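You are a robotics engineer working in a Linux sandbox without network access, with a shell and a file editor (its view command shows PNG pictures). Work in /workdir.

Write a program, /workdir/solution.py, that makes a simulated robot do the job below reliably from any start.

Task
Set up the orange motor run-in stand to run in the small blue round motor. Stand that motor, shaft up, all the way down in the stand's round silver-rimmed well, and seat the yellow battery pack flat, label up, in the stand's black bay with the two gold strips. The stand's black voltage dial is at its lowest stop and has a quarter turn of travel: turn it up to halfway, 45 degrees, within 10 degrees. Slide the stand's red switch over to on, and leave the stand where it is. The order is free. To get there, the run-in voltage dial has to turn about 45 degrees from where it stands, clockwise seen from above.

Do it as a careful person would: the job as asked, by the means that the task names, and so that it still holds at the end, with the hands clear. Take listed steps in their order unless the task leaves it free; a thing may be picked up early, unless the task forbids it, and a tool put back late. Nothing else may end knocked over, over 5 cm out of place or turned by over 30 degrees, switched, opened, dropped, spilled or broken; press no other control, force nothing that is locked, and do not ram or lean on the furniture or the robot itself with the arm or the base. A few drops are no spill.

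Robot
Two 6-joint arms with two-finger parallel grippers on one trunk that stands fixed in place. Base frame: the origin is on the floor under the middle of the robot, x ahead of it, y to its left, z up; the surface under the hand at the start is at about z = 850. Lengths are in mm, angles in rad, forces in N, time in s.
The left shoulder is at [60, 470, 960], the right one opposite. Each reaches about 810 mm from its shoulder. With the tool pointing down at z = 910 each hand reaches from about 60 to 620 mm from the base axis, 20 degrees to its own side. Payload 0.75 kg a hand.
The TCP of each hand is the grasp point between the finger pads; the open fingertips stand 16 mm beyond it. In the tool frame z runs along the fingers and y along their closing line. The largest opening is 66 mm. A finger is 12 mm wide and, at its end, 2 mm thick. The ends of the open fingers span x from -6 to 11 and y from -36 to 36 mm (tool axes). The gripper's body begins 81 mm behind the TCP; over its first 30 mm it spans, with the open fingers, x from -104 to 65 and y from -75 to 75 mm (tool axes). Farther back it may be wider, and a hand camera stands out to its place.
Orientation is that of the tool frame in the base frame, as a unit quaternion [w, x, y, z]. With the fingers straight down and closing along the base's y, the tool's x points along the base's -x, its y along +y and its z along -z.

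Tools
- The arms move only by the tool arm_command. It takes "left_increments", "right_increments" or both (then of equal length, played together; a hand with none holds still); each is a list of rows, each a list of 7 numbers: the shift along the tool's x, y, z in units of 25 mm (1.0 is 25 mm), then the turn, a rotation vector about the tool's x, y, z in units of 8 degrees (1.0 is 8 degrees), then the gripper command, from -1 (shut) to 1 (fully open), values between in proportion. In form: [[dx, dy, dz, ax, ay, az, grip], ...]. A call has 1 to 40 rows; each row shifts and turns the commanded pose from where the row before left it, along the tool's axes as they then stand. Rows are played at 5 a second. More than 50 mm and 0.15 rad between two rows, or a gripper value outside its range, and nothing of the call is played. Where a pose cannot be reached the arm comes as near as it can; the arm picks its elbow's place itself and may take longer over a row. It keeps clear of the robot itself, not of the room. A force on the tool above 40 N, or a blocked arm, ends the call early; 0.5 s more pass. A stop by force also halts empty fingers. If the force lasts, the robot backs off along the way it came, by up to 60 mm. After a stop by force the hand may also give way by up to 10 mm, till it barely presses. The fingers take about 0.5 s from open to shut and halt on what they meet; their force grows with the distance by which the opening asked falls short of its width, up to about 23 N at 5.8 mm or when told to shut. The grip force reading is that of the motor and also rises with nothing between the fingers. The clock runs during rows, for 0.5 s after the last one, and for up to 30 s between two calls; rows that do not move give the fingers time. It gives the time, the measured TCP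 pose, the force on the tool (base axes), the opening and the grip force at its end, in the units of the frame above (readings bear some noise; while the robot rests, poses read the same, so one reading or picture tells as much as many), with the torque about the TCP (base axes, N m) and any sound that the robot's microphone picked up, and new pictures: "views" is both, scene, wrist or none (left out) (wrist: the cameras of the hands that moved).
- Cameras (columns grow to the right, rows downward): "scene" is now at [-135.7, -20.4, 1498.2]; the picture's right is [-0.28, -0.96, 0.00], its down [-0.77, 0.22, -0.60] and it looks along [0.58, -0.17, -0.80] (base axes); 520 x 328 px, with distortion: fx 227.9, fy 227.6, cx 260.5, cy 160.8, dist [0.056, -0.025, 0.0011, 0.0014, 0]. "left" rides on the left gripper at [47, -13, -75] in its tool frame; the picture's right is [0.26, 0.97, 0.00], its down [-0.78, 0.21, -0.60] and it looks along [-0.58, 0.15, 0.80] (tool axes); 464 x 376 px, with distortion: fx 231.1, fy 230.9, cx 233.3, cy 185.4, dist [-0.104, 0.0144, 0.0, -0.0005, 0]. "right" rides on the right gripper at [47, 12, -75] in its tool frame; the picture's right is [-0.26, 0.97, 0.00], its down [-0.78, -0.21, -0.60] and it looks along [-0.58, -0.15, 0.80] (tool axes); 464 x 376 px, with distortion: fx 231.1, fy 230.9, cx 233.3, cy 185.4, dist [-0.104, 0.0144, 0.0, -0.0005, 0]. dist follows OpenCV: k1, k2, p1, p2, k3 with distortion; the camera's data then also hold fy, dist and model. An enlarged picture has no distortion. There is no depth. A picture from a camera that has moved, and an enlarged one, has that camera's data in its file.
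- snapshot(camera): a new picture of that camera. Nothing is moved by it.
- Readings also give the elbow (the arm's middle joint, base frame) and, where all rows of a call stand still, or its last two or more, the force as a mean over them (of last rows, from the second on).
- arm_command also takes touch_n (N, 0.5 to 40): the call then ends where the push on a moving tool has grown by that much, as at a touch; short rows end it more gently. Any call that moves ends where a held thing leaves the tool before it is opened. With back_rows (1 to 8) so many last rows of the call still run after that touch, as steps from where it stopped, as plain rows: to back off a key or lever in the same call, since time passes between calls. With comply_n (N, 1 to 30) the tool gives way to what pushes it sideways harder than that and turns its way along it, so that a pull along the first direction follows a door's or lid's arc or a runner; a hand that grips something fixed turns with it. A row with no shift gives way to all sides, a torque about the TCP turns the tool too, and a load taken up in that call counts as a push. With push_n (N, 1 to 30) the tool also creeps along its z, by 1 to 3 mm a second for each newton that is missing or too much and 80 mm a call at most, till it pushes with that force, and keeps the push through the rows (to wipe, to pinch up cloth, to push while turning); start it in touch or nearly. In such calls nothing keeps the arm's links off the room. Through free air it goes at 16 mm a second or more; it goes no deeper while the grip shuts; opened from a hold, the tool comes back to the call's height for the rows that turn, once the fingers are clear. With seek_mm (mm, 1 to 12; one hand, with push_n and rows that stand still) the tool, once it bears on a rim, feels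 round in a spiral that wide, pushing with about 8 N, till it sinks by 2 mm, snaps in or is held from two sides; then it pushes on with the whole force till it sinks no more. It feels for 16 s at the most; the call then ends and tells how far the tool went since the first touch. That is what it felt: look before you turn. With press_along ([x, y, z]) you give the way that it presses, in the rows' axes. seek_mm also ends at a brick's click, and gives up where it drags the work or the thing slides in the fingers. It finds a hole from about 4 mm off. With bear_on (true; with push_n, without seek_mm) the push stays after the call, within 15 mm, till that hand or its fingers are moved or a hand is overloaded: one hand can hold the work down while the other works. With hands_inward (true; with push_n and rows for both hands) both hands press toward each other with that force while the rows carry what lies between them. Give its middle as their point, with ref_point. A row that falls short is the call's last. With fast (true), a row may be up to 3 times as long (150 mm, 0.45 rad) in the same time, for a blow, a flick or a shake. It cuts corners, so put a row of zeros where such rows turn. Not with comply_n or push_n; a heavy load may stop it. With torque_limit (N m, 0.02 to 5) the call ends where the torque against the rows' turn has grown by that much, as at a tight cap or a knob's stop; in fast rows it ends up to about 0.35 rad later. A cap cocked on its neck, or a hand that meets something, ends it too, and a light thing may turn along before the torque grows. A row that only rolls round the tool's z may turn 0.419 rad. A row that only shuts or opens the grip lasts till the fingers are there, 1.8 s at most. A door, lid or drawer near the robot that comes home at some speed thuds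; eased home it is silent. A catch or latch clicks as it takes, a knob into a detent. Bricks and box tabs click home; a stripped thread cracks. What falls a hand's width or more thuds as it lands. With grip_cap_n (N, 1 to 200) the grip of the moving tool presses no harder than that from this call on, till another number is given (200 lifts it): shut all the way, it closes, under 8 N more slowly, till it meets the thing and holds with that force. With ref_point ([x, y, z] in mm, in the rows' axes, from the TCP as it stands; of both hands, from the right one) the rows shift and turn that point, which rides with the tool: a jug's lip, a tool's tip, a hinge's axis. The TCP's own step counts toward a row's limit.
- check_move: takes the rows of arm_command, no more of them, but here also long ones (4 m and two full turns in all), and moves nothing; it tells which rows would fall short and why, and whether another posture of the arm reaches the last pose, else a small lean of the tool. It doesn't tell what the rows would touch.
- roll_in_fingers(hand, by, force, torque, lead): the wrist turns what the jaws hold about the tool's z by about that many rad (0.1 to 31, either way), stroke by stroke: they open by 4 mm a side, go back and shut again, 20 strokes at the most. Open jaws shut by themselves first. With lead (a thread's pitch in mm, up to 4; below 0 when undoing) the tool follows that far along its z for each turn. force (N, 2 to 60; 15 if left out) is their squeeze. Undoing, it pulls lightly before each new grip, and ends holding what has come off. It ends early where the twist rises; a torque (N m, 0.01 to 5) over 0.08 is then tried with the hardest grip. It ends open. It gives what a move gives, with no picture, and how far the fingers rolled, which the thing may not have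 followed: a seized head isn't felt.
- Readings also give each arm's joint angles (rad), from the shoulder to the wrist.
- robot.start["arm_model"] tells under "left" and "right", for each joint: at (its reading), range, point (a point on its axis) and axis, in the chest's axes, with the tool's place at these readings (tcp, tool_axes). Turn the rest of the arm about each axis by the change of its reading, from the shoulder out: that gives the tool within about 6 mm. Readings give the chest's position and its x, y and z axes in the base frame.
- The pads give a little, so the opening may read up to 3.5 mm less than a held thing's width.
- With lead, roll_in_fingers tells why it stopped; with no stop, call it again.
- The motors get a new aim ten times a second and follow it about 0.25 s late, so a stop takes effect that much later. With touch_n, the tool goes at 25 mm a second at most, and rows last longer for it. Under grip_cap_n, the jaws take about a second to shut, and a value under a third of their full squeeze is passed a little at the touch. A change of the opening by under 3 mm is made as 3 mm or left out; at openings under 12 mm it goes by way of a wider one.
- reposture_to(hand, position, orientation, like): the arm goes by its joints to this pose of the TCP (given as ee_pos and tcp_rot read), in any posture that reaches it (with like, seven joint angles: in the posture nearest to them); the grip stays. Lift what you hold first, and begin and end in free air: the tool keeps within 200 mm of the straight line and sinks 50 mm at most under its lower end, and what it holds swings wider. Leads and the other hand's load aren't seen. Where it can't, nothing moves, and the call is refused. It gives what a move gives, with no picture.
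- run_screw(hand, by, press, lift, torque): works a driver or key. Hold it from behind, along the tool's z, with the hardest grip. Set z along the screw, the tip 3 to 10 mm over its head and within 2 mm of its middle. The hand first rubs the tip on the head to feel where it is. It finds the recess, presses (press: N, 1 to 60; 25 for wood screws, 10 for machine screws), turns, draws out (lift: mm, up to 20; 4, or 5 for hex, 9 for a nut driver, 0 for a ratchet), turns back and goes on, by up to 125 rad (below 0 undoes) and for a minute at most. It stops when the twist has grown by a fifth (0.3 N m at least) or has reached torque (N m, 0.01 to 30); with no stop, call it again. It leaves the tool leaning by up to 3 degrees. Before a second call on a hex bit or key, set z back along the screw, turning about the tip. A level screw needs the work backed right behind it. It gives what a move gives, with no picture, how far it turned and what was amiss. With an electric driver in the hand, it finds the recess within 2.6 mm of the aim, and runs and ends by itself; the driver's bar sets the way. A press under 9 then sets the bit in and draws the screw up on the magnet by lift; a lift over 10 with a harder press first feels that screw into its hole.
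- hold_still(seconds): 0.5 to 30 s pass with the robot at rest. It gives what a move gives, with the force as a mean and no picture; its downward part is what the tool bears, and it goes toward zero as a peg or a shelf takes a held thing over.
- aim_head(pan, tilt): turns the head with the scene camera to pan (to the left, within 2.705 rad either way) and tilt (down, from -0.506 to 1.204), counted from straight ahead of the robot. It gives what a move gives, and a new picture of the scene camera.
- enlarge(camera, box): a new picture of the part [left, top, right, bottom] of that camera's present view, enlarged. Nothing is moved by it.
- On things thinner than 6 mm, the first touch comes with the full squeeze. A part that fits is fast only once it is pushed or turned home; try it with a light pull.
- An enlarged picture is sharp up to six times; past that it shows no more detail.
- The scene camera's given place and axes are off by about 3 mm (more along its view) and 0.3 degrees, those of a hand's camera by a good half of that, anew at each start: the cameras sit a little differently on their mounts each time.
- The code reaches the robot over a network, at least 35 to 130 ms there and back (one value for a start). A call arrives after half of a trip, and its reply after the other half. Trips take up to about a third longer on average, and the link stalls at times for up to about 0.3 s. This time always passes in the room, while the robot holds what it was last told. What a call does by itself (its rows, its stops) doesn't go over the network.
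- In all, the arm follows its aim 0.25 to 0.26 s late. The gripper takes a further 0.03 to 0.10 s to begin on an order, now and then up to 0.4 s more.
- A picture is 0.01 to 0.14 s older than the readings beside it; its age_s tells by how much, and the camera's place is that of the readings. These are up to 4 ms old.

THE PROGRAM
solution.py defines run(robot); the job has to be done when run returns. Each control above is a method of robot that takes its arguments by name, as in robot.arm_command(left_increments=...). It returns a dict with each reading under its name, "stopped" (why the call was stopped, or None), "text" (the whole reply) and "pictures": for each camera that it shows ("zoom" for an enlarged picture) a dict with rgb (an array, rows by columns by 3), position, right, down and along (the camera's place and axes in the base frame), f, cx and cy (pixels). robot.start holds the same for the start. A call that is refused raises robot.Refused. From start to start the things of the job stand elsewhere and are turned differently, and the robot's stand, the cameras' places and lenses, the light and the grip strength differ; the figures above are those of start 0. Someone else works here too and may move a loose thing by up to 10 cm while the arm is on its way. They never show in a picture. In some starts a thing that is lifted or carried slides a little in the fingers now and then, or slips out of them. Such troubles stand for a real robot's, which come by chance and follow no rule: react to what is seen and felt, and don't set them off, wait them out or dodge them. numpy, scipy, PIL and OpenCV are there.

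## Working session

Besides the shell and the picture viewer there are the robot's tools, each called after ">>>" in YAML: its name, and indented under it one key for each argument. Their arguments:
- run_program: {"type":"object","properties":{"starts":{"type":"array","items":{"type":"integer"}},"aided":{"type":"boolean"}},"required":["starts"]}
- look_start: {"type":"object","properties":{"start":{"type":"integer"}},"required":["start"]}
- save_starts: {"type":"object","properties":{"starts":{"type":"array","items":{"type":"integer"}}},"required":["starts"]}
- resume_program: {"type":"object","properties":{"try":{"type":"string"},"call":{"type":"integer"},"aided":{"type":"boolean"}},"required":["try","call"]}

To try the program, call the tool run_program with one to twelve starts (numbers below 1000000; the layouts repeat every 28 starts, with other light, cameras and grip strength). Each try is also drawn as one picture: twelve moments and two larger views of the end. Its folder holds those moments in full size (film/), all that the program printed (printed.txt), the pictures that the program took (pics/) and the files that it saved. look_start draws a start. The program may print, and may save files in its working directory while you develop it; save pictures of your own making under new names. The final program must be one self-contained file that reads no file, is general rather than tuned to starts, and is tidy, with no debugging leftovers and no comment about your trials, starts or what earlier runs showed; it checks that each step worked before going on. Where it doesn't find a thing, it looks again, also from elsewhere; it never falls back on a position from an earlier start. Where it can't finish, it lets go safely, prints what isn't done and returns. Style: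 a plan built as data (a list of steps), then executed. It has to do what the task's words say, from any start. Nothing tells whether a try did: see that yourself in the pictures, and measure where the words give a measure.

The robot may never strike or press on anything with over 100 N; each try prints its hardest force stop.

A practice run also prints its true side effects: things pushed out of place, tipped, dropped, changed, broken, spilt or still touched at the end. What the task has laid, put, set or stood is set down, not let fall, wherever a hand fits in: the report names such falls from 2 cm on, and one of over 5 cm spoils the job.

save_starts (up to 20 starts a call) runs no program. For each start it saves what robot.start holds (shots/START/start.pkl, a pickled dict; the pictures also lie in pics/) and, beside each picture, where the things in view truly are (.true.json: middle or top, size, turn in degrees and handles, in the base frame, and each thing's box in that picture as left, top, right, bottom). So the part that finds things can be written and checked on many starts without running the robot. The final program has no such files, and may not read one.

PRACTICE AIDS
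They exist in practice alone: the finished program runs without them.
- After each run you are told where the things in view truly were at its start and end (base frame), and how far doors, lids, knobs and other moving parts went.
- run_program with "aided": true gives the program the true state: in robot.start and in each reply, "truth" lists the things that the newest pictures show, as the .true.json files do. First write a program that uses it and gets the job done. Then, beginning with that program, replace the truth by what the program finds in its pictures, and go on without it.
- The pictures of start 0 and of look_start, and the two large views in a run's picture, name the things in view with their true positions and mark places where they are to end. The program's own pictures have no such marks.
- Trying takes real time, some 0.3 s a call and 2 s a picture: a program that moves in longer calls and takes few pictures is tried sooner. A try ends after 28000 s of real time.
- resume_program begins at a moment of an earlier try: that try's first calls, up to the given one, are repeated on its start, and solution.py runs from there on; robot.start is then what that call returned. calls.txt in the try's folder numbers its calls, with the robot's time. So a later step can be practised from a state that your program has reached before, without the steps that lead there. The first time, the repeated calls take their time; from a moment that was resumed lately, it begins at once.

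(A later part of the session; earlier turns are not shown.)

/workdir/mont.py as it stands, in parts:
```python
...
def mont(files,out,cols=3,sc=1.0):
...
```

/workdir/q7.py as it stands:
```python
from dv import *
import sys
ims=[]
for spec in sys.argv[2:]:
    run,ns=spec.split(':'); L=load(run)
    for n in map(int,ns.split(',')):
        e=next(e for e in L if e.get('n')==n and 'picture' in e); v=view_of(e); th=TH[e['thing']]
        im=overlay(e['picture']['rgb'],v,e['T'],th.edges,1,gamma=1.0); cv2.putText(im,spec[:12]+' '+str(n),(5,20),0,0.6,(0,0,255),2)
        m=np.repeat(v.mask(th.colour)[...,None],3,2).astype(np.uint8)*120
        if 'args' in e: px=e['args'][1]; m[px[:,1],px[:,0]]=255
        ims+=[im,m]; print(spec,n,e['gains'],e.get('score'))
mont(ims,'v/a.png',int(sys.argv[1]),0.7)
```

>>> run_program:
  starts: [27,29,30,31,36,37,38,39]

```text
start 27: the program ran to its end; ended at 867 s after 644 calls; force stops 0; side effects: none; picture: runs/017_start27/film.png
truly, at the start (base frame, mm): brushed motor middle [213.0, -236.0, 866.0], turned -167.0 degrees; run-in stand motor well top [420.0, -148.0, 876.0], turned -90.0 degrees; battery pack middle [278.0, -38.0, 858.0], turned -64.0 degrees; run-in stand pack bay top [414.0, -50.0, 878.0], turned -90.0 degrees; run-in voltage dial middle [374.0, -104.0, 884.0], turned to 0.0 degrees (shut 0.0, open 90.0); run-in stand switch middle [371.0, -53.0, 880.0], slid to 0.0 (shut 0.0, open 8.0); motor run-in stand middle [400.0, -100.0, 871.0], turned -90.0 degrees; battery pack middle [520.0, -400.0, 858.0], turned -20.0 degrees; battery pack middle [515.0, -130.0, 858.0], turned -10.0 degrees; charger mode dial middle [620.0, -270.0, 894.0], turned to 0.0 degrees (shut 0.0, open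 90.0); brushed motor middle [590.0, 30.0, 866.0], turned -90.0 degrees; charger start key middle [622.0, -308.0, 888.0], slid to -0.0 (shut 0.0, open 2.0); battery pack middle [580.0, -100.0, 858.0], turned -82.0 degrees; pack charger middle [640.0, -260.0, 873.0], turned -90.0 degrees; cross wrench middle [615.0, 171.0, 854.0], turned -104.0 degrees
truly, at the end (base frame, mm): brushed motor middle [475.0, -99.0, 868.0], turned 42.0 degrees; run-in stand motor well top [420.0, -149.0, 876.0], turned -90.0 degrees; battery pack middle [417.0, -106.0, 891.0], turned -171.0 degrees; run-in stand pack bay top [413.0, -51.0, 878.0], turned -90.0 degrees; run-in voltage dial middle [374.0, -105.0, 884.0], turned to 46.5 degrees (shut 0.0, open 90.0); run-in stand switch middle [371.0, -62.0, 880.0], slid to 7.8 (shut 0.0, open 8.0); front suspension arm middle [538.0, 387.0, 875.0], turned to -0.1 degrees (shut -2.0, open 11.0); front suspension arm middle [536.0, 464.0, 875.0], turned to -0.1 degrees (shut -2.0, open 11.0); battery pack middle [520.0, -400.0, 858.0], turned -20.0 degrees; ribbed front wheel middle [540.0, 350.0, 877.0], turned 0.0 degrees; motor run-in stand middle [400.0, -101.0, 871.0], turned -90.0 degrees; motor shaft middle [456.0, -100.0, 877.0], turned to 0.8 degrees (shut 0.0, open 360.0); servo lead middle [613.0, 466.0, 872.0]
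truly, parts that move: run-in voltage dial turns from 0 (shut) to 90 (open) degrees: 0 at the start, 0 to 46.5 on the way, 46.5 at the end; run-in stand switch slides from 0 (shut) to 8 (open) mm: 0 at the start, 0 to 7.8 on the way, 7.8 at the end; charger mode dial turns from 0 (shut) to 90 (open) degrees: 0 at the start, 0 to 0 on the way, 0 at the end; charger start key slides from 0 (shut) to 2 (open) mm: -0 at the start, -0 to -0 on the way, -0 at the end; front suspension arm turns from -2 (shut) to 11 (open) degrees: -0.1 at the start, -0.1 to -0.1 on the way, -0.1 at the end; front suspension arm turns from -2 (shut) to 11 (open) degrees: -0.1 at the start, -0.1 to -0.1 on the way, -0.1 at the end; front suspension arm turns from -2 (shut) to 11 (open) degrees: -0.1 at the start, -0.1 to -0.1 on the way, -0.1 at the end; steering knuckle turns from -25 (shut) to 25 (open) degrees: -0 at the start, -0 to -0 on the way, -0 at the end
Trouble before the battery pack lies in the bay: FORCED DROP bat goal -22 -12 0 ('x', 5)
Trouble before the battery pack lies in the bay: the battery pack isn't seen where it was expected
Trouble before the battery pack lies in the bay: the battery pack is no longer where it was seen
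Trouble before the battery pack lies in the bay: the battery pack isn't seen where it was expected
Trouble before the battery pack lies in the bay: the battery pack is no longer where it was seen
Trouble before the battery pack lies in the bay: the battery pack is no longer where it was seen
Trouble before the motor stands in the well: FORCED DROP mot goal 8 6 0 ('x', 10)
Trouble before the motor stands in the well: the motor is no longer where it was seen
Trouble before the motor stands in the well: no hand can take the motor as it lies
Trouble before the motor stands in the well: no hand can take the motor as it lies
Trouble before the motor stands in the well: the motor is no longer where it was seen
Trouble before the motor stands in the well: the motor isn't seen where it was expected
Trouble before the battery pack lies in the bay: the battery pack is no longer where it was seen
Trouble before the battery pack lies in the bay: the battery pack is no longer where it was seen
Trouble before the battery pack lies in the bay: the battery pack is no longer where it was seen
Trouble before the battery pack lies in the bay: the battery pack is no longer where it was seen
Trouble before the battery pack lies in the bay: the battery pack is no longer where it was seen
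Trouble before the battery pack lies in the bay: the battery pack is no longer where it was seen
Trouble before the motor stands in the well: no hand can take the motor as it lies
Trouble before the motor stands in the well: no hand can take the motor as it lies
Trouble before the motor stands in the well: no hand can take the motor as it lies
Trouble before the motor stands in the well: no hand can take the motor as it lies
Trouble before the motor stands in the well: no hand can take the motor as it lies
Trouble before the motor stands in the well: no hand can take the motor as it lies
Not done: the battery pack lies in the bay.
Not done: the motor stands in the well.
Done: the dial is at halfway.
Done: the switch is on.
calls 644 t 866.9 cpu 273

start 29: the program ran to its end; ended at 317 s after 304 calls; force stops 0; side effects: none; picture: runs/017_start29/film.png
truly, at the start (base frame, mm): brushed motor middle [345.0, -164.0, 866.0], turned -86.0 degrees; run-in stand motor well top [420.0, -98.0, 876.0], turned -90.0 degrees; battery pack middle [309.0, 150.0, 858.0], turned -53.0 degrees; run-in stand pack bay top [414.0, 0.0, 878.0], turned -90.0 degrees; run-in voltage dial middle [374.0, -54.0, 884.0], turned to 0.0 degrees (shut 0.0, open 90.0); motor run-in stand middle [400.0, -50.0, 871.0], turned -90.0 degrees; battery pack middle [515.0, -80.0, 858.0], turned -10.0 degrees; brushed motor middle [590.0, 80.0, 866.0], turned -90.0 degrees; battery pack middle [580.0, -50.0, 858.0], turned -82.0 degrees; battery pack middle [520.0, -350.0, 858.0], turned -20.0 degrees; charger mode dial middle [620.0, -220.0, 894.0], turned to 0.0 degrees (shut 0.0, open 90.0); cross wrench middle [615.0, 221.0, 854.0], turned -104.0 degrees; charger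 start key middle [622.0, -258.0, 888.0], slid to -0.0 (shut 0.0, open 2.0)
truly, at the end (base frame, mm): brushed motor middle [420.0, -99.0, 892.0], turned 90.0 degrees; run-in stand motor well top [420.0, -99.0, 876.0], turned -89.0 degrees; battery pack middle [413.0, 0.0, 886.0], turned -88.0 degrees; run-in stand pack bay top [414.0, -1.0, 878.0], turned -89.0 degrees; run-in voltage dial middle [374.0, -55.0, 884.0], turned to 44.8 degrees (shut 0.0, open 90.0); run-in stand switch middle [371.0, -12.0, 880.0], slid to 8.0 (shut 0.0, open 8.0); battery pack middle [520.0, -350.0, 858.0], turned -20.0 degrees; ribbed front wheel middle [540.0, 400.0, 877.0], turned 0.0 degrees; front suspension arm middle [538.0, 437.0, 875.0], turned to -0.1 degrees (shut -2.0, open 11.0); motor shaft middle [420.0, -99.0, 913.0], turned to -28419.3 degrees (shut 0.0, open 360.0); front suspension arm middle [536.0, 514.0, 875.0], turned to -0.1 degrees (shut -2.0, open 11.0); ribbed front wheel middle [538.0, 548.0, 877.0], turned -3.0 degrees
truly, parts that move: run-in voltage dial turns from 0 (shut) to 90 (open) degrees: 0 at the start, 0 to 44.8 on the way, 44.8 at the end; charger mode dial turns from 0 (shut) to 90 (open) degrees: 0 at the start, 0 to 0 on the way, 0 at the end; charger start key slides from 0 (shut) to 2 (open) mm: -0 at the start, -0 to -0 on the way, -0 at the end; front suspension arm turns from -2 (shut) to 11 (open) degrees: -0.1 at the start, -0.1 to -0.1 on the way, -0.1 at the end; front suspension arm turns from -2 (shut) to 11 (open) degrees: -0.1 at the start, -0.1 to -0.1 on the way, -0.1 at the end; run-in stand switch slides from 0 (shut) to 8 (open) mm: 0 at the start, 0 to 8 on the way, 8 at the end; motor shaft turns from 0 (shut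) to 360 (open) degrees: 0 at the start, -28419.3 to 0 on the way, -28419.3 at the end; tie rod slides from -7 (shut) to 7 (open) mm: -0 at the start, -0 to -0 on the way, -0 at the end
Trouble before the battery pack lies in the bay: FORCED DROP bat goal -45 -8 10 ('y', -5)
Trouble before the motor stands in the well: FORCED DROP mot goal -40 10 0 ('y', 5)
Done: the battery pack lies in the bay.
Done: the motor stands in the well.
Done: the dial is at halfway.
Done: the switch is on.
calls 304 t 315.4 cpu 27

start 30: the program ran to its end; ended at 1221 s after 779 calls; force stops 0; side effects: none; picture: runs/017_start30/film.png
truly, at the start (base frame, mm): brushed motor middle [304.0, -233.0, 866.0], turned 101.0 degrees; run-in stand motor well top [420.0, -98.0, 876.0], turned -90.0 degrees; battery pack middle [291.0, -13.0, 858.0], turned 178.0 degrees; run-in stand pack bay top [414.0, 0.0, 878.0], turned -90.0 degrees; run-in voltage dial middle [374.0, -54.0, 884.0], turned to 0.0 degrees (shut 0.0, open 90.0); run-in stand switch middle [372.0, -3.0, 880.0], slid to 0.0 (shut 0.0, open 8.0); motor run-in stand middle [400.0, -50.0, 871.0], turned -90.0 degrees; battery pack middle [515.0, -80.0, 858.0], turned -10.0 degrees; battery pack middle [520.0, -350.0, 858.0], turned -20.0 degrees; charger mode dial middle [620.0, -220.0, 894.0], turned to 0.0 degrees (shut 0.0, open 90.0); charger start key middle [622.0, -258.0, 888.0], slid to -0.0 (shut 0.0, open 2.0); battery pack middle [580.0, -50.0, 858.0], turned -82.0 degrees; brushed motor middle [590.0, 80.0, 866.0], turned -90.0 degrees; pack charger middle [640.0, -210.0, 873.0], turned -90.0 degrees; cross wrench middle [615.0, 221.0, 854.0], turned -104.0 degrees
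truly, at the end (base frame, mm): brushed motor middle [390.0, -92.0, 888.0], turned 161.0 degrees; run-in stand motor well top [420.0, -98.0, 876.0], turned -90.0 degrees; battery pack middle [282.0, 47.0, 865.0], turned -120.0 degrees; run-in stand pack bay top [414.0, 0.0, 878.0], turned -90.0 degrees; run-in voltage dial middle [374.0, -54.0, 884.0], turned to 44.7 degrees (shut 0.0, open 90.0); run-in stand switch middle [371.0, -11.0, 880.0], slid to 7.9 (shut 0.0, open 8.0); ribbed front wheel middle [540.0, 400.0, 877.0], turned 0.0 degrees; front suspension arm middle [538.0, 437.0, 875.0], turned to -0.1 degrees (shut -2.0, open 11.0); battery pack middle [520.0, -350.0, 858.0], turned -20.0 degrees; front suspension arm middle [536.0, 514.0, 875.0], turned to -0.1 degrees (shut -2.0, open 11.0); ribbed front wheel middle [538.0, 548.0, 877.0], turned -3.0 degrees; motor shaft middle [397.0, -73.0, 888.0], turned to -1.6 degrees (shut 0.0, open 360.0)
truly, parts that move: run-in voltage dial turns from 0 (shut) to 90 (open) degrees: 0 at the start, 0 to 44.7 on the way, 44.7 at the end; run-in stand switch slides from 0 (shut) to 8 (open) mm: 0 at the start, 0 to 7.9 on the way, 7.9 at the end; charger mode dial turns from 0 (shut) to 90 (open) degrees: 0 at the start, 0 to 0 on the way, 0 at the end; charger start key slides from 0 (shut) to 2 (open) mm: -0 at the start, -0 to -0 on the way, -0 at the end; front suspension arm turns from -2 (shut) to 11 (open) degrees: -0.1 at the start, -0.1 to -0.1 on the way, -0.1 at the end; front suspension arm turns from -2 (shut) to 11 (open) degrees: -0.1 at the start, -0.1 to -0.1 on the way, -0.1 at the end; tie rod slides from -7 (shut) to 7 (open) mm: -0 at the start, -0 to -0 on the way, -0 at the end; steering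 knuckle turns from -25 (shut) to 25 (open) degrees: -0 at the start, -0 to -0 on the way, -0 at the end
Trouble before the battery pack lies in the bay: FORCED DROP bat goal -22 -12 0 ('x', 5)
Trouble before the battery pack lies in the bay: it isn't clear how the battery pack lies
Trouble before the battery pack lies in the bay: it isn't clear how the battery pack lies
Trouble before the battery pack lies in the bay: it isn't clear how the battery pack lies
Trouble before the battery pack lies in the bay: it isn't clear how the battery pack lies
Trouble before the battery pack lies in the bay: it isn't clear how the battery pack lies
Trouble before the motor stands in the well: FORCED DROP mot goal 8 6 0 ('x', 10)
Trouble before the motor stands in the well: no hand can take the motor as it lies
Trouble before the motor stands in the well: no hand can take the motor as it lies
Trouble before the motor stands in the well: no hand can take the motor as it lies
Trouble before the motor stands in the well: no hand can take the motor as it lies
Trouble before the motor stands in the well: no hand can take the motor as it lies
Trouble before the battery pack lies in the bay: it isn't clear how the battery pack lies
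Trouble before the battery pack lies in the bay: it isn't clear how the battery pack lies
Trouble before the battery pack lies in the bay: it isn't clear how the battery pack lies
Trouble before the battery pack lies in the bay: it isn't clear how the battery pack lies
Trouble before the battery pack lies in the bay: it isn't clear how the battery pack lies
Trouble before the battery pack lies in the bay: it isn't clear how the battery pack lies
Trouble before the motor stands in the well: no hand can take the motor as it lies
Trouble before the motor stands in the well: no hand can take the motor as it lies
Trouble before the motor stands in the well: no hand can take the motor as it lies
Trouble before the motor stands in the well: no hand can take the motor as it lies
Trouble before the motor stands in the well: no hand can take the motor as it lies
Trouble before the motor stands in the well: no hand can take the motor as it lies
Not done: the battery pack lies in the bay.
Not done: the motor stands in the well.
Done: the dial is at halfway.
Done: the switch is on.
calls 779 t 1220.4 cpu 263

start 31: the program ran to its end; ended at 328 s after 274 calls; force stops 0; side effects: none; picture: runs/017_start31/film.png
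truly, at the start (base frame, mm): brushed motor middle [415.0, -339.0, 866.0], turned 12.0 degrees; run-in stand motor well top [420.0, -98.0, 876.0], turned -90.0 degrees; battery pack middle [410.0, 169.0, 858.0], turned 94.0 degrees; run-in stand pack bay top [414.0, 0.0, 878.0], turned -90.0 degrees; run-in voltage dial middle [374.0, -54.0, 884.0], turned to 0.0 degrees (shut 0.0, open 90.0); run-in stand switch middle [372.0, -3.0, 880.0], slid to 0.0 (shut 0.0, open 8.0); motor run-in stand middle [400.0, -50.0, 871.0], turned -90.0 degrees; battery pack middle [515.0, -80.0, 858.0], turned -10.0 degrees; battery pack middle [520.0, -350.0, 858.0], turned -20.0 degrees; charger mode dial middle [620.0, -220.0, 894.0], turned to 0.0 degrees (shut 0.0, open 90.0); charger start key middle [622.0, -258.0, 888.0], slid to -0.0 (shut 0.0, open 2.0); battery pack middle [580.0, -50.0, 858.0], turned -82.0 degrees; brushed motor middle [590.0, 80.0, 866.0], turned -90.0 degrees; pack charger middle [640.0, -210.0, 873.0], turned -90.0 degrees; cross wrench middle [615.0, 221.0, 854.0], turned -104.0 degrees
truly, at the end (base frame, mm): brushed motor middle [434.0, -62.0, 888.0], turned -16.0 degrees; run-in stand motor well top [421.0, -99.0, 876.0], turned -89.0 degrees; battery pack middle [414.0, -2.0, 886.0], turned -90.0 degrees; run-in stand pack bay top [414.0, -1.0, 878.0], turned -89.0 degrees; run-in voltage dial middle [374.0, -56.0, 884.0], turned to 46.2 degrees (shut 0.0, open 90.0); run-in stand switch middle [371.0, -13.0, 880.0], slid to 7.8 (shut 0.0, open 8.0); battery pack middle [520.0, -350.0, 858.0], turned -20.0 degrees; ribbed front wheel middle [540.0, 400.0, 877.0], turned 0.0 degrees; front suspension arm middle [538.0, 437.0, 875.0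], turned to -0.1 degrees (shut -2.0, open 11.0); front suspension arm middle [536.0, 514.0, 875.0], turned to -0.1 degrees (shut -2.0, open 11.0); ribbed front wheel middle [538.0, 548.0, 877.0], turned -3.0 degrees
truly, parts that move: run-in voltage dial turns from 0 (shut) to 90 (open) degrees: 0 at the start, 0 to 46.2 on the way, 46.2 at the end; run-in stand switch slides from 0 (shut) to 8 (open) mm: 0 at the start, 0 to 7.8 on the way, 7.8 at the end; charger mode dial turns from 0 (shut) to 90 (open) degrees: 0 at the start, 0 to 0 on the way, 0 at the end; charger start key slides from 0 (shut) to 2 (open) mm: -0 at the start, -0 to -0 on the way, -0 at the end; front suspension arm turns from -2 (shut) to 11 (open) degrees: -0.1 at the start, -0.1 to -0.1 on the way, -0.1 at the end; front suspension arm turns from -2 (shut) to 11 (open) degrees: -0.1 at the start, -0.1 to -0.1 on the way, -0.1 at the end; tie rod slides from -7 (shut) to 7 (open) mm: -0 at the start, -0 to -0 on the way, -0 at the end; steering knuckle turns from -25 (shut) to 25 (open) degrees: -0 at the start, -0 to -0 on the way, -0 at the end
Trouble before the battery pack lies in the bay: the left arm ended its move early: stopped in row 6 (left hand): the held thing left the tool; the commanded pose is now the measured one
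Trouble before the battery pack lies in the bay: FORCED DROP bat goal -22 -12 0 ('x', 5)
Trouble before the motor stands in the well: FORCED DROP mot goal 8 6 0 ('x', 10)
Trouble before the motor stands in the well: no hand can take the motor as it lies
Trouble before the motor stands in the well: no hand can take the motor as it lies
Trouble before the motor stands in the well: no hand can take the motor as it lies
Trouble before the motor stands in the well: no hand can take the motor as it lies
Trouble before the motor stands in the well: no hand can take the motor as it lies
Trouble before the motor stands in the well: no hand can take the motor as it lies
Trouble before the motor stands in the well: no hand can take the motor as it lies
Trouble before the motor stands in the well: no hand can take the motor as it lies
Trouble before the motor stands in the well: no hand can take the motor as it lies
Trouble before the motor stands in the well: no hand can take the motor as it lies
Trouble before the motor stands in the well: no hand can take the motor as it lies
Done: the battery pack lies in the bay.
Not done: the motor stands in the well.
Done: the dial is at halfway.
Done: the switch is on.
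calls 274 t 327.8 cpu 105

start 36: the program ran to its end; ended at 278 s after 242 calls; force stops 0; side effects: none; picture: runs/017_start36/film.png
truly, at the start (base frame, mm): brushed motor middle [319.0, -182.0, 866.0], turned -73.0 degrees; run-in stand motor well top [420.0, -98.0, 876.0], turned -90.0 degrees; battery pack middle [398.0, 83.0, 858.0], turned -80.0 degrees; run-in stand pack bay top [414.0, 0.0, 878.0], turned -90.0 degrees; run-in voltage dial middle [374.0, -54.0, 884.0], turned to 0.0 degrees (shut 0.0, open 90.0); run-in stand switch middle [372.0, -3.0, 880.0], slid to 0.0 (shut 0.0, open 8.0); motor run-in stand middle [400.0, -50.0, 871.0], turned -90.0 degrees; battery pack middle [515.0, -80.0, 858.0], turned -10.0 degrees; battery pack middle [520.0, -350.0, 858.0], turned -20.0 degrees; charger mode dial middle [620.0, -220.0, 894.0], turned to 0.0 degrees (shut 0.0, open 90.0); charger start key middle [622.0, -258.0, 888.0], slid to -0.0 (shut 0.0, open 2.0); battery pack middle [580.0, -50.0, 858.0], turned -82.0 degrees; brushed motor middle [590.0, 80.0, 866.0], turned -90.0 degrees; pack charger middle [640.0, -210.0, 873.0], turned -90.0 degrees; cross wrench middle [615.0, 221.0, 854.0], turned -104.0 degrees
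truly, at the end (base frame, mm): brushed motor middle [406.0, -36.0, 888.0], turned 88.0 degrees; run-in stand motor well top [422.0, -100.0, 876.0], turned -89.0 degrees; battery pack middle [414.0, -2.0, 886.0], turned -91.0 degrees; run-in stand pack bay top [414.0, -2.0, 878.0], turned -89.0 degrees; run-in voltage dial middle [375.0, -57.0, 884.0], turned to 45.3 degrees (shut 0.0, open 90.0); run-in stand switch middle [371.0, -14.0, 880.0], slid to 8.0 (shut 0.0, open 8.0); ribbed front wheel middle [540.0, 400.0, 877.0], turned 0.0 degrees; battery pack middle [520.0, -350.0, 858.0], turned -20.0 degrees; front suspension arm middle [538.0, 437.0, 875.0], turned to -0.1 degrees (shut -2.0, open 11.0); front suspension arm middle [536.0, 514.0, 875.0], turned to -0.1 degrees (shut -2.0, open 11.0); ribbed front wheel middle [538.0, 548.0, 877.0], turned -3.0 degrees
truly, parts that move: run-in voltage dial turns from 0 (shut) to 90 (open) degrees: 0 at the start, 0 to 45.3 on the way, 45.3 at the end; run-in stand switch slides from 0 (shut) to 8 (open) mm: 0 at the start, 0 to 8 on the way, 8 at the end; charger mode dial turns from 0 (shut) to 90 (open) degrees: 0 at the start, 0 to 0 on the way, 0 at the end; charger start key slides from 0 (shut) to 2 (open) mm: -0 at the start, -0 to -0 on the way, -0 at the end; front suspension arm turns from -2 (shut) to 11 (open) degrees: -0.1 at the start, -0.1 to -0.1 on the way, -0.1 at the end; front suspension arm turns from -2 (shut) to 11 (open) degrees: -0.1 at the start, -0.1 to -0.1 on the way, -0.1 at the end; motor shaft turns from 0 (shut) to 360 (open) degrees: -0 at the start, -0 to 0.9 on the way, 0.9 at the end; tie rod slides from -7 (shut) to 7 (open) mm: -0 at the start, -0 to -0 on the way, -0 at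 the end
Trouble before the battery pack lies in the bay: FORCED DROP bat goal -22 -12 0 ('x', 5)
Trouble before the motor stands in the well: FORCED DROP mot goal 8 6 0 ('x', 10)
Trouble before the motor stands in the well: no hand can take the motor as it lies
Trouble before the motor stands in the well: no hand can take the motor as it lies
Trouble before the motor stands in the well: no hand can take the motor as it lies
Trouble before the motor stands in the well: no hand can take the motor as it lies
Trouble before the motor stands in the well: no hand can take the motor as it lies
Trouble before the motor stands in the well: no hand can take the motor as it lies
Trouble before the motor stands in the well: no hand can take the motor as it lies
Trouble before the motor stands in the well: no hand can take the motor as it lies
Trouble before the motor stands in the well: no hand can take the motor as it lies
Trouble before the motor stands in the well: no hand can take the motor as it lies
Trouble before the motor stands in the well: no hand can take the motor as it lies
Done: the battery pack lies in the bay.
Not done: the motor stands in the well.
Done: the dial is at halfway.
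Done: the switch is on.
calls 242 t 277.2 cpu 103

start 37: the program ran to its end; ended at 533 s after 484 calls; force stops 0; side effects: none; picture: runs/017_start37/film.png
truly, at the start (base frame, mm): brushed motor middle [437.0, -321.0, 866.0], turned 178.0 degrees; run-in stand motor well top [420.0, -98.0, 876.0], turned -90.0 degrees; battery pack middle [304.0, 151.0, 858.0], turned 75.0 degrees; run-in stand pack bay top [414.0, 0.0, 878.0], turned -90.0 degrees; run-in voltage dial middle [374.0, -54.0, 884.0], turned to 0.0 degrees (shut 0.0, open 90.0); run-in stand switch middle [372.0, -3.0, 880.0], slid to 0.0 (shut 0.0, open 8.0); motor run-in stand middle [400.0, -50.0, 871.0], turned -90.0 degrees; battery pack middle [515.0, -80.0, 858.0], turned -10.0 degrees; battery pack middle [520.0, -350.0, 858.0], turned -20.0 degrees; charger mode dial middle [620.0, -220.0, 894.0], turned to 0.0 degrees (shut 0.0, open 90.0); battery pack middle [580.0, -50.0, 858.0], turned -82.0 degrees; brushed motor middle [590.0, 80.0, 866.0], turned -90.0 degrees; charger start key middle [622.0, -258.0, 888.0], slid to -0.0 (shut 0.0, open 2.0); pack charger middle [640.0, -210.0, 873.0], turned -90.0 degrees; cross wrench middle [615.0, 221.0, 854.0], turned -104.0 degrees
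truly, at the end (base frame, mm): brushed motor middle [485.0, -46.0, 862.0], turned -48.0 degrees; run-in stand motor well top [420.0, -100.0, 876.0], turned -89.0 degrees; battery pack middle [412.0, -2.0, 886.0], turned -89.0 degrees; run-in stand pack bay top [412.0, -2.0, 878.0], turned -89.0 degrees; run-in voltage dial middle [373.0, -57.0, 884.0], turned to 43.6 degrees (shut 0.0, open 90.0); run-in stand switch middle [370.0, -14.0, 880.0], slid to 8.0 (shut 0.0, open 8.0); ribbed front wheel middle [540.0, 400.0, 877.0], turned 0.0 degrees; front suspension arm middle [538.0, 437.0, 875.0], turned to -0.1 degrees (shut -2.0, open 11.0); battery pack middle [520.0, -350.0, 858.0], turned -20.0 degrees; front suspension arm middle [536.0, 514.0, 875.0], turned to -0.1 degrees (shut -2.0, open 11.0); ribbed front wheel middle [538.0, 548.0, 877.0], turned -3.0 degrees
truly, parts that move: run-in voltage dial turns from 0 (shut) to 90 (open) degrees: 0 at the start, 0 to 43.6 on the way, 43.6 at the end; run-in stand switch slides from 0 (shut) to 8 (open) mm: 0 at the start, 0 to 8 on the way, 8 at the end; charger mode dial turns from 0 (shut) to 90 (open) degrees: 0 at the start, 0 to 0 on the way, 0 at the end; charger start key slides from 0 (shut) to 2 (open) mm: -0 at the start, -0 to -0 on the way, -0 at the end; front suspension arm turns from -2 (shut) to 11 (open) degrees: -0.1 at the start, -0.1 to -0.1 on the way, -0.1 at the end; front suspension arm turns from -2 (shut) to 11 (open) degrees: -0.1 at the start, -0.1 to -0.1 on the way, -0.1 at the end; front suspension arm turns from -2 (shut) to 11 (open) degrees: -0.1 at the start, -0.1 to -0.1 on the way, -0.1 at the end; tie rod slides from -7 (shut) to 7 (open) mm: -0 at the start, -0 to -0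 on the way, -0 at the end
Trouble before the battery pack lies in the bay: FORCED DROP bat goal -22 -12 0 ('x', 5)
Trouble before the motor stands in the well: FORCED DROP mot goal 8 6 0 ('x', 10)
Trouble before the motor stands in the well: no hand can take the motor as it lies
Trouble before the motor stands in the well: no hand can take the motor as it lies
Trouble before the motor stands in the well: no hand can take the motor as it lies
Trouble before the motor stands in the well: no hand can take the motor as it lies
Trouble before the motor stands in the well: no hand can take the motor as it lies
Trouble before the motor stands in the well: no hand can take the motor as it lies
Trouble before the motor stands in the well: no hand can take the motor as it lies
Trouble before the motor stands in the well: no hand can take the motor as it lies
Trouble before the motor stands in the well: no hand can take the motor as it lies
Trouble before the motor stands in the well: no hand can take the motor as it lies
Trouble before the motor stands in the well: no hand can take the motor as it lies
Done: the battery pack lies in the bay.
Not done: the motor stands in the well.
Done: the dial is at halfway.
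Done: the switch is on.
calls 484 t 532.8 cpu 117

start 38: the program ran to its end; ended at 308 s after 295 calls; force stops 0; side effects: none; picture: runs/017_start38/film.png
truly, at the start (base frame, mm): brushed motor middle [300.0, -177.0, 866.0], turned -13.0 degrees; run-in stand motor well top [420.0, -98.0, 876.0], turned -90.0 degrees; battery pack middle [417.0, 191.0, 858.0], turned -180.0 degrees; run-in stand pack bay top [414.0, 0.0, 878.0], turned -90.0 degrees; run-in voltage dial middle [374.0, -54.0, 884.0], turned to 0.0 degrees (shut 0.0, open 90.0); run-in stand switch middle [372.0, -3.0, 880.0], slid to 0.0 (shut 0.0, open 8.0); motor run-in stand middle [400.0, -50.0, 871.0], turned -90.0 degrees; battery pack middle [515.0, -80.0, 858.0], turned -10.0 degrees; battery pack middle [520.0, -350.0, 858.0], turned -20.0 degrees; charger mode dial middle [620.0, -220.0, 894.0], turned to 0.0 degrees (shut 0.0, open 90.0); battery pack middle [580.0, -50.0, 858.0], turned -82.0 degrees; charger start key middle [622.0, -258.0, 888.0], slid to -0.0 (shut 0.0, open 2.0); brushed motor middle [590.0, 80.0, 866.0], turned -90.0 degrees; pack charger middle [640.0, -210.0, 873.0], turned -90.0 degrees; cross wrench middle [615.0, 221.0, 854.0], turned -104.0 degrees
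truly, at the end (base frame, mm): brushed motor middle [421.0, -99.0, 892.0], turned -90.0 degrees; run-in stand motor well top [420.0, -98.0, 876.0], turned -90.0 degrees; battery pack middle [412.0, 0.0, 886.0], turned -91.0 degrees; run-in stand pack bay top [414.0, 0.0, 878.0], turned -90.0 degrees; run-in voltage dial middle [374.0, -54.0, 884.0], turned to 44.8 degrees (shut 0.0, open 90.0); run-in stand switch middle [372.0, -11.0, 880.0], slid to 8.0 (shut 0.0, open 8.0); battery pack middle [520.0, -350.0, 858.0], turned -20.0 degrees; ribbed front wheel middle [540.0, 400.0, 877.0], turned 0.0 degrees; front suspension arm middle [538.0, 437.0, 875.0], turned to -0.1 degrees (shut -2.0, open 11.0); front suspension arm middle [536.0, 514.0, 875.0], turned to -0.1 degrees (shut -2.0, open 11.0); motor shaft middle [421.0, -99.0, 913.0], turned to 29439.6 degrees (shut 0.0, open 360.0); ribbed front wheel middle [538.0, 548.0, 877.0], turned -3.0 degrees
truly, parts that move: run-in voltage dial turns from 0 (shut) to 90 (open) degrees: 0 at the start, 0 to 44.8 on the way, 44.8 at the end; run-in stand switch slides from 0 (shut) to 8 (open) mm: 0 at the start, 0 to 8 on the way, 8 at the end; charger mode dial turns from 0 (shut) to 90 (open) degrees: 0 at the start, 0 to 0 on the way, 0 at the end; charger start key slides from 0 (shut) to 2 (open) mm: -0 at the start, -0 to -0 on the way, -0 at the end; front suspension arm turns from -2 (shut) to 11 (open) degrees: -0.1 at the start, -0.1 to -0.1 on the way, -0.1 at the end; front suspension arm turns from -2 (shut) to 11 (open) degrees: -0.1 at the start, -0.1 to -0.1 on the way, -0.1 at the end; motor shaft turns from 0 (shut) to 360 (open) degrees: -0 at the start, -0 to 29439.6 on the way, 29439.6 at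 the end; tie rod slides from -7 (shut) to 7 (open) mm: -0 at the start, -0 to -0 on the way, -0 at the end
Trouble before the battery pack lies in the bay: the battery pack isn't seen where it was expected
Trouble before the battery pack lies in the bay: FORCED DROP bat goal -22 -12 0 ('x', 5)
Trouble before the motor stands in the well: FORCED DROP mot goal 8 6 0 ('x', 10)
Done: the battery pack lies in the bay.
Done: the motor stands in the well.
Done: the dial is at halfway.
Done: the switch is on.
calls 295 t 306.0 cpu 28

start 39: the program ran to its end; ended at 488 s after 400 calls; force stops 0; side effects: none; picture: runs/017_start39/film.png
truly, at the start (base frame, mm): brushed motor middle [309.0, -148.0, 866.0], turned 158.0 degrees; run-in stand motor well top [420.0, -98.0, 876.0], turned -90.0 degrees; battery pack middle [271.0, 206.0, 858.0], turned 127.0 degrees; run-in stand pack bay top [414.0, 0.0, 878.0], turned -90.0 degrees; run-in voltage dial middle [374.0, -54.0, 884.0], turned to 0.0 degrees (shut 0.0, open 90.0); run-in stand switch middle [372.0, -3.0, 880.0], slid to 0.0 (shut 0.0, open 8.0); motor run-in stand middle [400.0, -50.0, 871.0], turned -90.0 degrees; battery pack middle [515.0, -80.0, 858.0], turned -10.0 degrees; battery pack middle [520.0, -350.0, 858.0], turned -20.0 degrees; charger mode dial middle [620.0, -220.0, 894.0], turned to 0.0 degrees (shut 0.0, open 90.0); battery pack middle [580.0, -50.0, 858.0], turned -82.0 degrees; charger start key middle [622.0, -258.0, 888.0], slid to -0.0 (shut 0.0, open 2.0); brushed motor middle [590.0, 80.0, 866.0], turned -90.0 degrees; pack charger middle [640.0, -210.0, 873.0], turned -90.0 degrees; cross wrench middle [615.0, 221.0, 854.0], turned -104.0 degrees
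truly, at the end (base frame, mm): brushed motor middle [278.0, -88.0, 862.0], turned 91.0 degrees; run-in stand motor well top [420.0, -98.0, 876.0], turned -90.0 degrees; battery pack middle [415.0, 0.0, 886.0], turned -91.0 degrees; run-in stand pack bay top [414.0, 0.0, 878.0], turned -90.0 degrees; run-in voltage dial middle [374.0, -54.0, 884.0], turned to 43.6 degrees (shut 0.0, open 90.0); run-in stand switch middle [372.0, -11.0, 880.0], slid to 7.9 (shut 0.0, open 8.0); ribbed front wheel middle [540.0, 400.0, 877.0], turned 0.0 degrees; front suspension arm middle [538.0, 437.0, 875.0], turned to -0.1 degrees (shut -2.0, open 11.0); battery pack middle [520.0, -350.0, 858.0], turned -20.0 degrees; front suspension arm middle [536.0, 514.0, 875.0], turned to -0.1 degrees (shut -2.0, open 11.0); motor shaft middle [299.0, -88.0, 862.0], turned to 6.5 degrees (shut 0.0, open 360.0); ribbed front wheel middle [538.0, 548.0, 877.0], turned -3.0 degrees
truly, parts that move: run-in voltage dial turns from 0 (shut) to 90 (open) degrees: 0 at the start, 0 to 43.6 on the way, 43.6 at the end; run-in stand switch slides from 0 (shut) to 8 (open) mm: 0 at the start, 0 to 7.9 on the way, 7.9 at the end; charger mode dial turns from 0 (shut) to 90 (open) degrees: 0 at the start, 0 to 0 on the way, 0 at the end; charger start key slides from 0 (shut) to 2 (open) mm: -0 at the start, -0 to -0 on the way, -0 at the end; front suspension arm turns from -2 (shut) to 11 (open) degrees: -0.1 at the start, -0.1 to -0.1 on the way, -0.1 at the end; front suspension arm turns from -2 (shut) to 11 (open) degrees: -0.1 at the start, -0.1 to -0.1 on the way, -0.1 at the end; motor shaft turns from 0 (shut) to 360 (open) degrees: 0 at the start, 0 to 6.5 on the way, 6.5 at the end; tie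 rod slides from -7 (shut) to 7 (open) mm: -0 at the start, -0 to -0 on the way, -0 at the end
Trouble before the battery pack lies in the bay: FORCED DROP bat goal -45 -8 10 ('y', -5)
Trouble before the battery pack lies in the bay: the battery pack is no longer where it was seen
Trouble before the battery pack lies in the bay: the battery pack is no longer where it was seen
Trouble before the motor stands in the well: FORCED DROP mot goal -40 10 0 ('y', 5)
Trouble before the motor stands in the well: the motor is no longer where it was seen
Trouble before the motor stands in the well: the motor is no longer where it was seen
Trouble before the motor stands in the well: the motor is no longer where it was seen
Trouble before the motor stands in the well: the motor is no longer where it was seen
Trouble before the motor stands in the well: the motor is no longer where it was seen
Trouble before the motor stands in the well: the motor is no longer where it was seen
Trouble before the motor stands in the well: the motor is no longer where it was seen
Trouble before the motor stands in the well: the motor is no longer where it was seen
Trouble before the motor stands in the well: the motor is no longer where it was seen
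Trouble before the motor stands in the well: the motor is no longer where it was seen
Trouble before the motor stands in the well: the motor is no longer where it was seen
Done: the battery pack lies in the bay.
Not done: the motor stands in the well.
Done: the dial is at halfway.
Done: the switch is on.
calls 400 t 488.0 cpu 63
```

```bash
cd /workdir && sed -n 1,22p runs/017_start38/dev.txt | cut -c1-170; echo; grep -E "recognise|next_carry|!!!|FAIL" runs/017_start39/dev.txt | cut -c1-150 | sed -n 1,42p
```

```text
[1] t4 l move [-49.7 320.2  -5.8] 30.0deg err [-2.5 -0.2  1.3] 1.0deg F [ 8. -6.  6.] w 66.0
[2] t6 r move [ -79.7 -226.5   -6.1] 30.0deg err [-1.5 -1.2  3.7] 1.0deg F [7. 5. 6.] w 66.0
[4]   recognise stand 0.90 [396.8 -49.3 850. ] tilt 0 hd -90
[8]   recognise battery pack 0.80 [413.8 190.8 850. ] tilt 0 hd -180
[8] next_carry 2.0 left hd -90 lean 30 -> [410.9   0.6 878. ] hd -0 lean 30 w 30
[9] t16 l move [ 186.  -168.2 -157.3] 65.6deg err [-0.8 -1.7 -7.7] 1.6deg F [-9.  5.  0.] w 55.9
[10] t17 l move [ 0.8  2.  -2.7] 1.6deg err [-1.1 -1.  -1. ] 0.5deg F [15. -6. -2.] w 55.9
[12]   recognise battery pack 0.89 [418.2 191.7 846.9] tilt 2 hd -179
[13]   track battery [0.97] [418.8 190.6 845.7] tilt 1.7 hd -178.1 d [ 0.6 -1.2 -1.1]
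[14]   track battery [0.97] [418.8 190.7 845.7] tilt 1.8 hd -178.1 d [-0.   0.1 -0. ]
[15] t20 l move [  4.6 -17.5 -32.1] 2.7deg err [ 0.4 -1.2  1. ] 0.2deg F [2. 1. 5.] w 55.9
[17]   track battery max 0.07 of 4 FAIL
[17] !!! Trouble before the battery pack lies in the bay: the battery pack isn't seen where it was expected
[18] grip (81.9,) w 66.0 f 0.1 F [0.0, 0.5, 0.6]
[19] t25 l move [ 0.   0.  72.7] 0.0deg err [-2.2  1.3 -0.2] 0.2deg F [ 0. -1. -8.] w 66.0
[20] t30 l move [-185.   186.4  126.2] 64.3deg err [-1.8  2.4  3.6] 1.9deg F [ 8. -3.  6.] w 66.0
[22]   recognise stand 0.90 [396.8 -49.3 850. ] tilt 0 hd -90
[26]   recognise battery pack 0.79 [463.7 209.3 850. ] tilt 0 hd -174
[26] next_carry 2.3 left hd -84 lean 35 -> [410.9   0.6 878. ] hd -0 lean 35 w 30
[27] t39 l move [ 230.9 -146.6 -159.6] 63.6deg err [ -3.   -4.2 -12.6] 2.3deg F [-12.   3.   1.] w 55.9
[28] t40 l move [ 3.   4.5 -1.5] 2.3deg err [ 1.3 -0.4 -0.5] 0.3deg F [15. -4. -2.] w 55.9
[30]   recognise battery pack 0.91 [468.3 211.  845.9] tilt 2 hd -173

[4]   recognise stand 0.96 [397.2 -52.2 850. ] tilt 0 hd -91
[9]   recognise battery pack 0.87 [270.1 203.8 850. ] tilt 0 hd 127
[9] next_carry 2.0 left hd -143 lean 30 -> [411.6  -2.4 878. ] hd -1 lean 30 w 30
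[13]   recognise battery pack 0.91 [269.6 196.4 857.7] tilt 4 hd 129
[35] !!! Trouble before the battery pack lies in the bay: FORCED DROP bat goal -45 -8 10 ('y', -5)
[40]   recognise stand 0.91 [397.3 -52.2 850. ] tilt 0 hd -91
[45]   recognise battery pack 0.50 [330.5 -37.7 850. ] tilt 0 hd -101
[45]   recognise battery pack 0.63 [316.4 -36.6 893. ] tilt 180 hd 80
[45] next_carry 27.5 right hd 170 lean -20 -> [ 341.  -188.7  877.3] hd 90 lean 55 w 30
[48]   recognise battery pack 0.49 [347.4 -58.5 856.7] tilt 88 hd 146
[48]   recognise battery pack 0.53 [320.9 -46.2 872.9] tilt 4 hd -107
[48]   recognise battery pack LEAN 0.77 [334.5 -49.2 870.6] tilt 43 hd -106
[48]   recognise battery pack LEAN 0.76 [334.3 -49.1 871. ] tilt 43 hd -106
[49] next_carry 11.4 right hd -16 lean 44 -> [ 341.  -186.7  850. ] hd 90 lean 0 w 30
[54] !!! Trouble before the battery pack lies in the bay: the battery pack is no longer where it was seen
[59]   recognise stand 0.91 [397.  -52.2 850. ] tilt 0 hd -90
[65]   recognise battery pack 0.51 [330.4 -37.6 850. ] tilt 0 hd -101
[65]   recognise battery pack 0.63 [316.3 -36.5 893. ] tilt 180 hd -100
[65] next_carry 27.5 right hd 170 lean -20 -> [ 338.9 -186.7  877.3] hd 0 lean 55 w 30
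[68]   recognise battery pack 0.50 [351.  -46.4 855.8] tilt 88 hd 8
[68]   recognise battery pack 0.54 [321.1 -45.9 872.4] tilt 4 hd -107
[68]   recognise battery pack LEAN 0.77 [334.8 -48.8 870.2] tilt 43 hd -105
[68]   recognise battery pack LEAN 0.76 [334.6 -48.8 870.9] tilt 43 hd -105
[69] next_carry 12.1 right hd 164 lean -4 -> [ 340.9 -186.7  850. ] hd -15 lean 40 w 30
[72]   recognise battery pack 0.40 [311.3 -40.7 852.1] tilt 9 hd -105
[72]   recognise battery pack 0.35 [326.2 -44.4 877.4] tilt 8 hd -105
[72]   recognise battery pack LEAN 0.80 [333.7 -46.3 871.8] tilt 43 hd -105
[72]   recognise battery pack LEAN 0.75 [333.6 -46.4 872.4] tilt 43 hd -105
[105]   recognise battery pack 0.75 [ 337.6 -178.6  850. ] tilt 0 hd 78
[106] next_carry 2.3 right hd 168 lean 25 -> [411.4  -2.3 878. ] hd -0 lean 25 w 30
[110] !!! Trouble before the battery pack lies in the bay: the battery pack is no longer where it was seen
[115]   recognise stand 0.96 [397.2 -52.2 850. ] tilt 0 hd -90
[119]   recognise battery pack 0.86 [ 302.7 -247.   850. ] tilt 0 hd 78
[119] next_carry 2.3 right hd 168 lean 25 -> [411.7  -2.4 878. ] hd -0 lean 25 w 30
[123]   recognise battery pack 0.80 [ 308.3 -247.2  858.3] tilt 3 hd 75
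[172]   recognise motor 0.63 [502.9 -82.8 862.2] tilt 90 hd 72
[173]   recognise motor 0.95 [ 302.3 -149.7  850. ] tilt 0 hd -19
[173] next_carry 0.1 right hd 71 lean 20 -> [ 416.8 -100.4  876. ] hd -0 lean 20 w 24
[176]   recognise motor 0.98 [ 301.6 -156.2  851.7] tilt 3 hd -22
[198] !!! Trouble before the motor stands in the well: FORCED DROP mot goal -40 10 0 ('y', 5)
[203]   recognise stand 0.89 [397.2 -52.2 850. ] tilt 0 hd -90
[207]   recognise motor 0.55 [517.1 -85.  862.2] tilt 90 hd 58
```

```bash
cd /workdir && grep -E "recognise|next_carry|!!!|FAIL" runs/017_start39/dev.txt | cut -c1-150 | sed -n 42,60p; echo; grep -E "recognise|next_carry|!!!|FAIL" runs/017_start30/dev.txt | cut -c1-150 | sed -n 5,36p; python3 q7.py 4 017_start39:207,208,172 2>&1 | tail -4
```

```text
[207]   recognise motor 0.55 [517.1 -85.  862.2] tilt 90 hd 58
[208]   recognise motor 0.98 [258.  -89.7 862.2] tilt 90 hd -177
[208] next_carry 19.3 right hd 1 lean -20 -> [ 284.4 -151.3  853.2] hd 120 lean 55 w 24
[212] !!! Trouble before the motor stands in the well: the motor is no longer where it was seen
[217]   recognise stand 0.89 [397.2 -52.2 850. ] tilt 0 hd -90
[221]   recognise motor 0.64 [509.6 -49.1 862.2] tilt 90 hd 71
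[222]   recognise motor 0.98 [258.  -89.6 862.2] tilt 90 hd -168
[222] next_carry 21.3 right hd 1 lean -20 -> [ 284.4 -151.3  853.2] hd 120 lean 55 w 24
[226] !!! Trouble before the motor stands in the well: the motor is no longer where it was seen
[231]   recognise stand 0.89 [397.2 -52.2 850. ] tilt 0 hd -90
[235]   recognise motor 0.61 [509.2 -49.3 862.2] tilt 90 hd 74
[236]   recognise motor 0.98 [258.  -89.7 862.2] tilt 90 hd 174
[236] next_carry 23.4 right hd 1 lean -20 -> [ 284.4 -151.3  853.2] hd 120 lean 55 w 24
[240] !!! Trouble before the motor stands in the well: the motor is no longer where it was seen
[245]   recognise stand 0.89 [397.2 -52.2 850. ] tilt 0 hd -90
[249]   recognise motor 0.62 [508.2 -49.7 862.2] tilt 90 hd 79
[250]   recognise motor 0.98 [258.  -89.6 862.2] tilt 90 hd -167
[250] next_carry 25.3 right hd 1 lean -20 -> [ 284.4 -151.3  853.2] hd 120 lean 55 w 24
[254] !!! Trouble before the motor stands in the well: the motor is no longer where it was seen

[34] !!! Trouble before the battery pack lies in the bay: FORCED DROP bat goal -22 -12 0 ('x', 5)
[39]   recognise stand 0.91 [393.3 -53.5 850. ] tilt 0 hd -90
[43]   recognise battery pack 0.86 [286.1  10.8 867. ] tilt 180 hd -103
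[43] next_carry 27.4 left hd 167 lean -20 -> [282.5  48.4 877.3] hd -120 lean 55 w 30
[47]   recognise battery pack 0.98 [287.7   6.8 868.4] tilt 176 hd 77
[48] next_carry 27.6 left hd 167 lean -20 -> [282.5  48.4 877.3] hd -120 lean 55 w 30
[53]   recognise battery pack 0.98 [287.7   6.4 868. ] tilt 174 hd 77
[91]   recognise battery pack 0.74 [272.3  37.  874. ] tilt 90 hd 150
[91] next_carry 18.4 left hd 60 lean -20 -> [281.5  46.7 855.8] hd -120 lean 55 w 30
[94]   recognise battery pack 0.82 [286.   57.2 871.4] tilt 91 hd 152
[95] next_carry 18.4 left hd -29 lean 19 -> [290.   46.7 874. ] hd -90 lean 20 w 17
[98]   recognise battery pack 0.77 [289.5  51.7 876.9] tilt 90 hd 151
[138]   recognise battery pack 0.74 [279.8  47.9 874. ] tilt 90 hd -94
[138] next_carry 18.4 left hd 176 lean -20 -> [281.5  46.7 855.8] hd -120 lean 55 w 30
[141]   recognise battery pack 0.67 [265.1  46.4 873.5] tilt 91 hd 87
[142] next_carry 19.6 left hd -3 lean -20 -> [281.5  46.7 855.8] hd -120 lean 55 w 30
[146]   recognise battery pack 0.82 [272.   52.6 871.5] tilt 90 hd 88
[187]   recognise battery pack 0.89 [276.9  39.5 867. ] tilt 180 hd -33
[187] next_carry 27.4 left hd 57 lean -20 -> [282.5  48.4 877.3] hd -120 lean 55 w 30
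[191]   recognise battery pack 0.97 [284.3  44.7 867.7] tilt 179 hd -31
[227]   recognise battery pack 0.74 [271.6  38.8 874. ] tilt 90 hd -32
[227] next_carry 18.4 left hd 58 lean -20 -> [281.5  46.7 855.8] hd -120 lean 55 w 30
[230]   recognise battery pack 0.78 [286.2  58.  871.3] tilt 90 hd -30
[231] next_carry 28.5 left hd -120 lean -27 -> [281.5  46.7 855.8] hd -120 lean 55 w 30
[235]   recognise battery pack 0.88 [280.3  37.3 870.5] tilt 84 hd 149
[236] next_carry 13.9 left hd 60 lean -14 -> [281.5  46.7 855.8] hd -120 lean 55 w 30
[240]   recognise battery pack 0.84 [276.5  42.7 872.2] tilt 92 hd -30
[241] next_carry 20.7 left hd 60 lean -22 -> [281.5  46.7 855.8] hd -120 lean 55 w 30
[244]   recognise battery pack 0.92 [286.7  58.6 871.3] tilt 92 hd 149
[245] !!! Trouble before the battery pack lies in the bay: it isn't clear how the battery pack lies
[250]   recognise stand 0.91 [393.3 -53.5 850. ] tilt 0 hd -90
[254]   recognise battery pack 0.74 [280.5  52.9 874. ] tilt 90 hd -32
017_start39:207,208,172 207 [0.94 1.   1.06] 0.5472810294728103
017_start39:207,208,172 208 [0.94 1.   1.06] 0.9805579036348266
017_start39:207,208,172 172 [0.94 1.   1.06] 0.6271008111551198
```

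```bash
cd /workdir && ls runs/017_start39/pics | awk -F_ '$1>=205 && $1<=214' | grep png | tr '\n' ' '; sed -n 208,213p runs/017_start39/calls.txt; grep -n "^\[21[0-2]\]\|^\[209\]" runs/017_start39/dev.txt | cut -c1-160; cat mont.py q3.py
```

```text
205_right.png 206_zoom.png 208_right.png 209_zoom.png 211_right.png 212_zoom.png 208 264.5 s enlarge
209 268.9 s arm_command
210 269.9 s arm_command
211 270.0 s snapshot
212 270.1 s enlarge
213 271.7 s arm_command
177:[209] t269 r move [  83.8  312.9 -160.5] 35.8deg err [ -4.1   1.9 -10.6] 2.0deg F [-12. -16.  -3.] w 49.9
178:[210] t270 r move [ 4.  -1.9  3.9] 2.0deg err [ 0.7  0.8 -0.9] 0.3deg F [15. 18.  0.] w 49.9
179:[212] !!! Trouble before the motor stands in the well: the motor is no longer where it was seen
import sys,cv2,numpy as np,os
def mont(files,out,cols=3,sc=1.0):
    ims=[]
    for f in files:
        im=cv2.imread(f) if isinstance(f,str) else f
        if sc!=1: im=cv2.resize(im,None,fx=sc,fy=sc,interpolation=cv2.INTER_CUBIC if sc>1 else cv2.INTER_AREA)
        if isinstance(f,str): cv2.putText(im,os.path.basename(f)[:-4],(3,12),0,0.45,(0,255,255),1)
        ims.append(im)
    H=max(i.shape[0] for i in ims);W=max(i.shape[1] for i in ims)
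    rows=(len(ims)+cols-1)//cols
    M=np.zeros((rows*H,cols*W,3),np.uint8)
    for k,i in enumerate(ims): M[k//cols*H:k//cols*H+i.shape[0],k%cols*W:k%cols*W+i.shape[1]]=i
    cv2.imwrite(out,M)
if __name__=='__main__':
    mont(sys.argv[4:],sys.argv[1],int(sys.argv[2]),float(sys.argv[3]))
from dv import *
import sys
L=load(sys.argv[1]); ns=set(map(int,sys.argv[3:])); ims=[]; seen=set()
for e in L:
    if e['kind'] in('track','recognise') and e['n'] in ns and e['n'] not in seen:
        seen.add(e['n']); v=view_of(e); th=TH[e['thing']]
        im=overlay(e['picture']['rgb'],v,e['T'] if e['T'] is not None else e.get('guess'),th.edges,1,gamma=1.0)
        cv2.putText(im,str(e['n']),(5,20),0,0.6,(0,0,255),2); ims.append(im)
mont(ims,'v/a.png',int(sys.argv[2]),0.8)
```

```bash
cd /workdir && python3 q3.py 017_start30 4 230 235 240 244 && cp v/a.png v/b.png && python3 - <<'E'
from mont import *
import cv2
a=cv2.imread('v/b.png')
mont(['runs/017_start39/pics/208_right.png','runs/017_start39/pics/209_zoom.png','runs/017_start39/pics/211_right.png','runs/017_start39/pics/212_zoom.png'],'v/a.png',4,0.8)
b=cv2.imread('v/a.png'); w=max(a.shape[1],b.shape[1])
cv2.imwrite('v/a.png',np.vstack([np.pad(x,((0,0),(0,w-x.shape[1]),(0,0))) for x in (b,a)]))
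E
```

```text
(no output)
```

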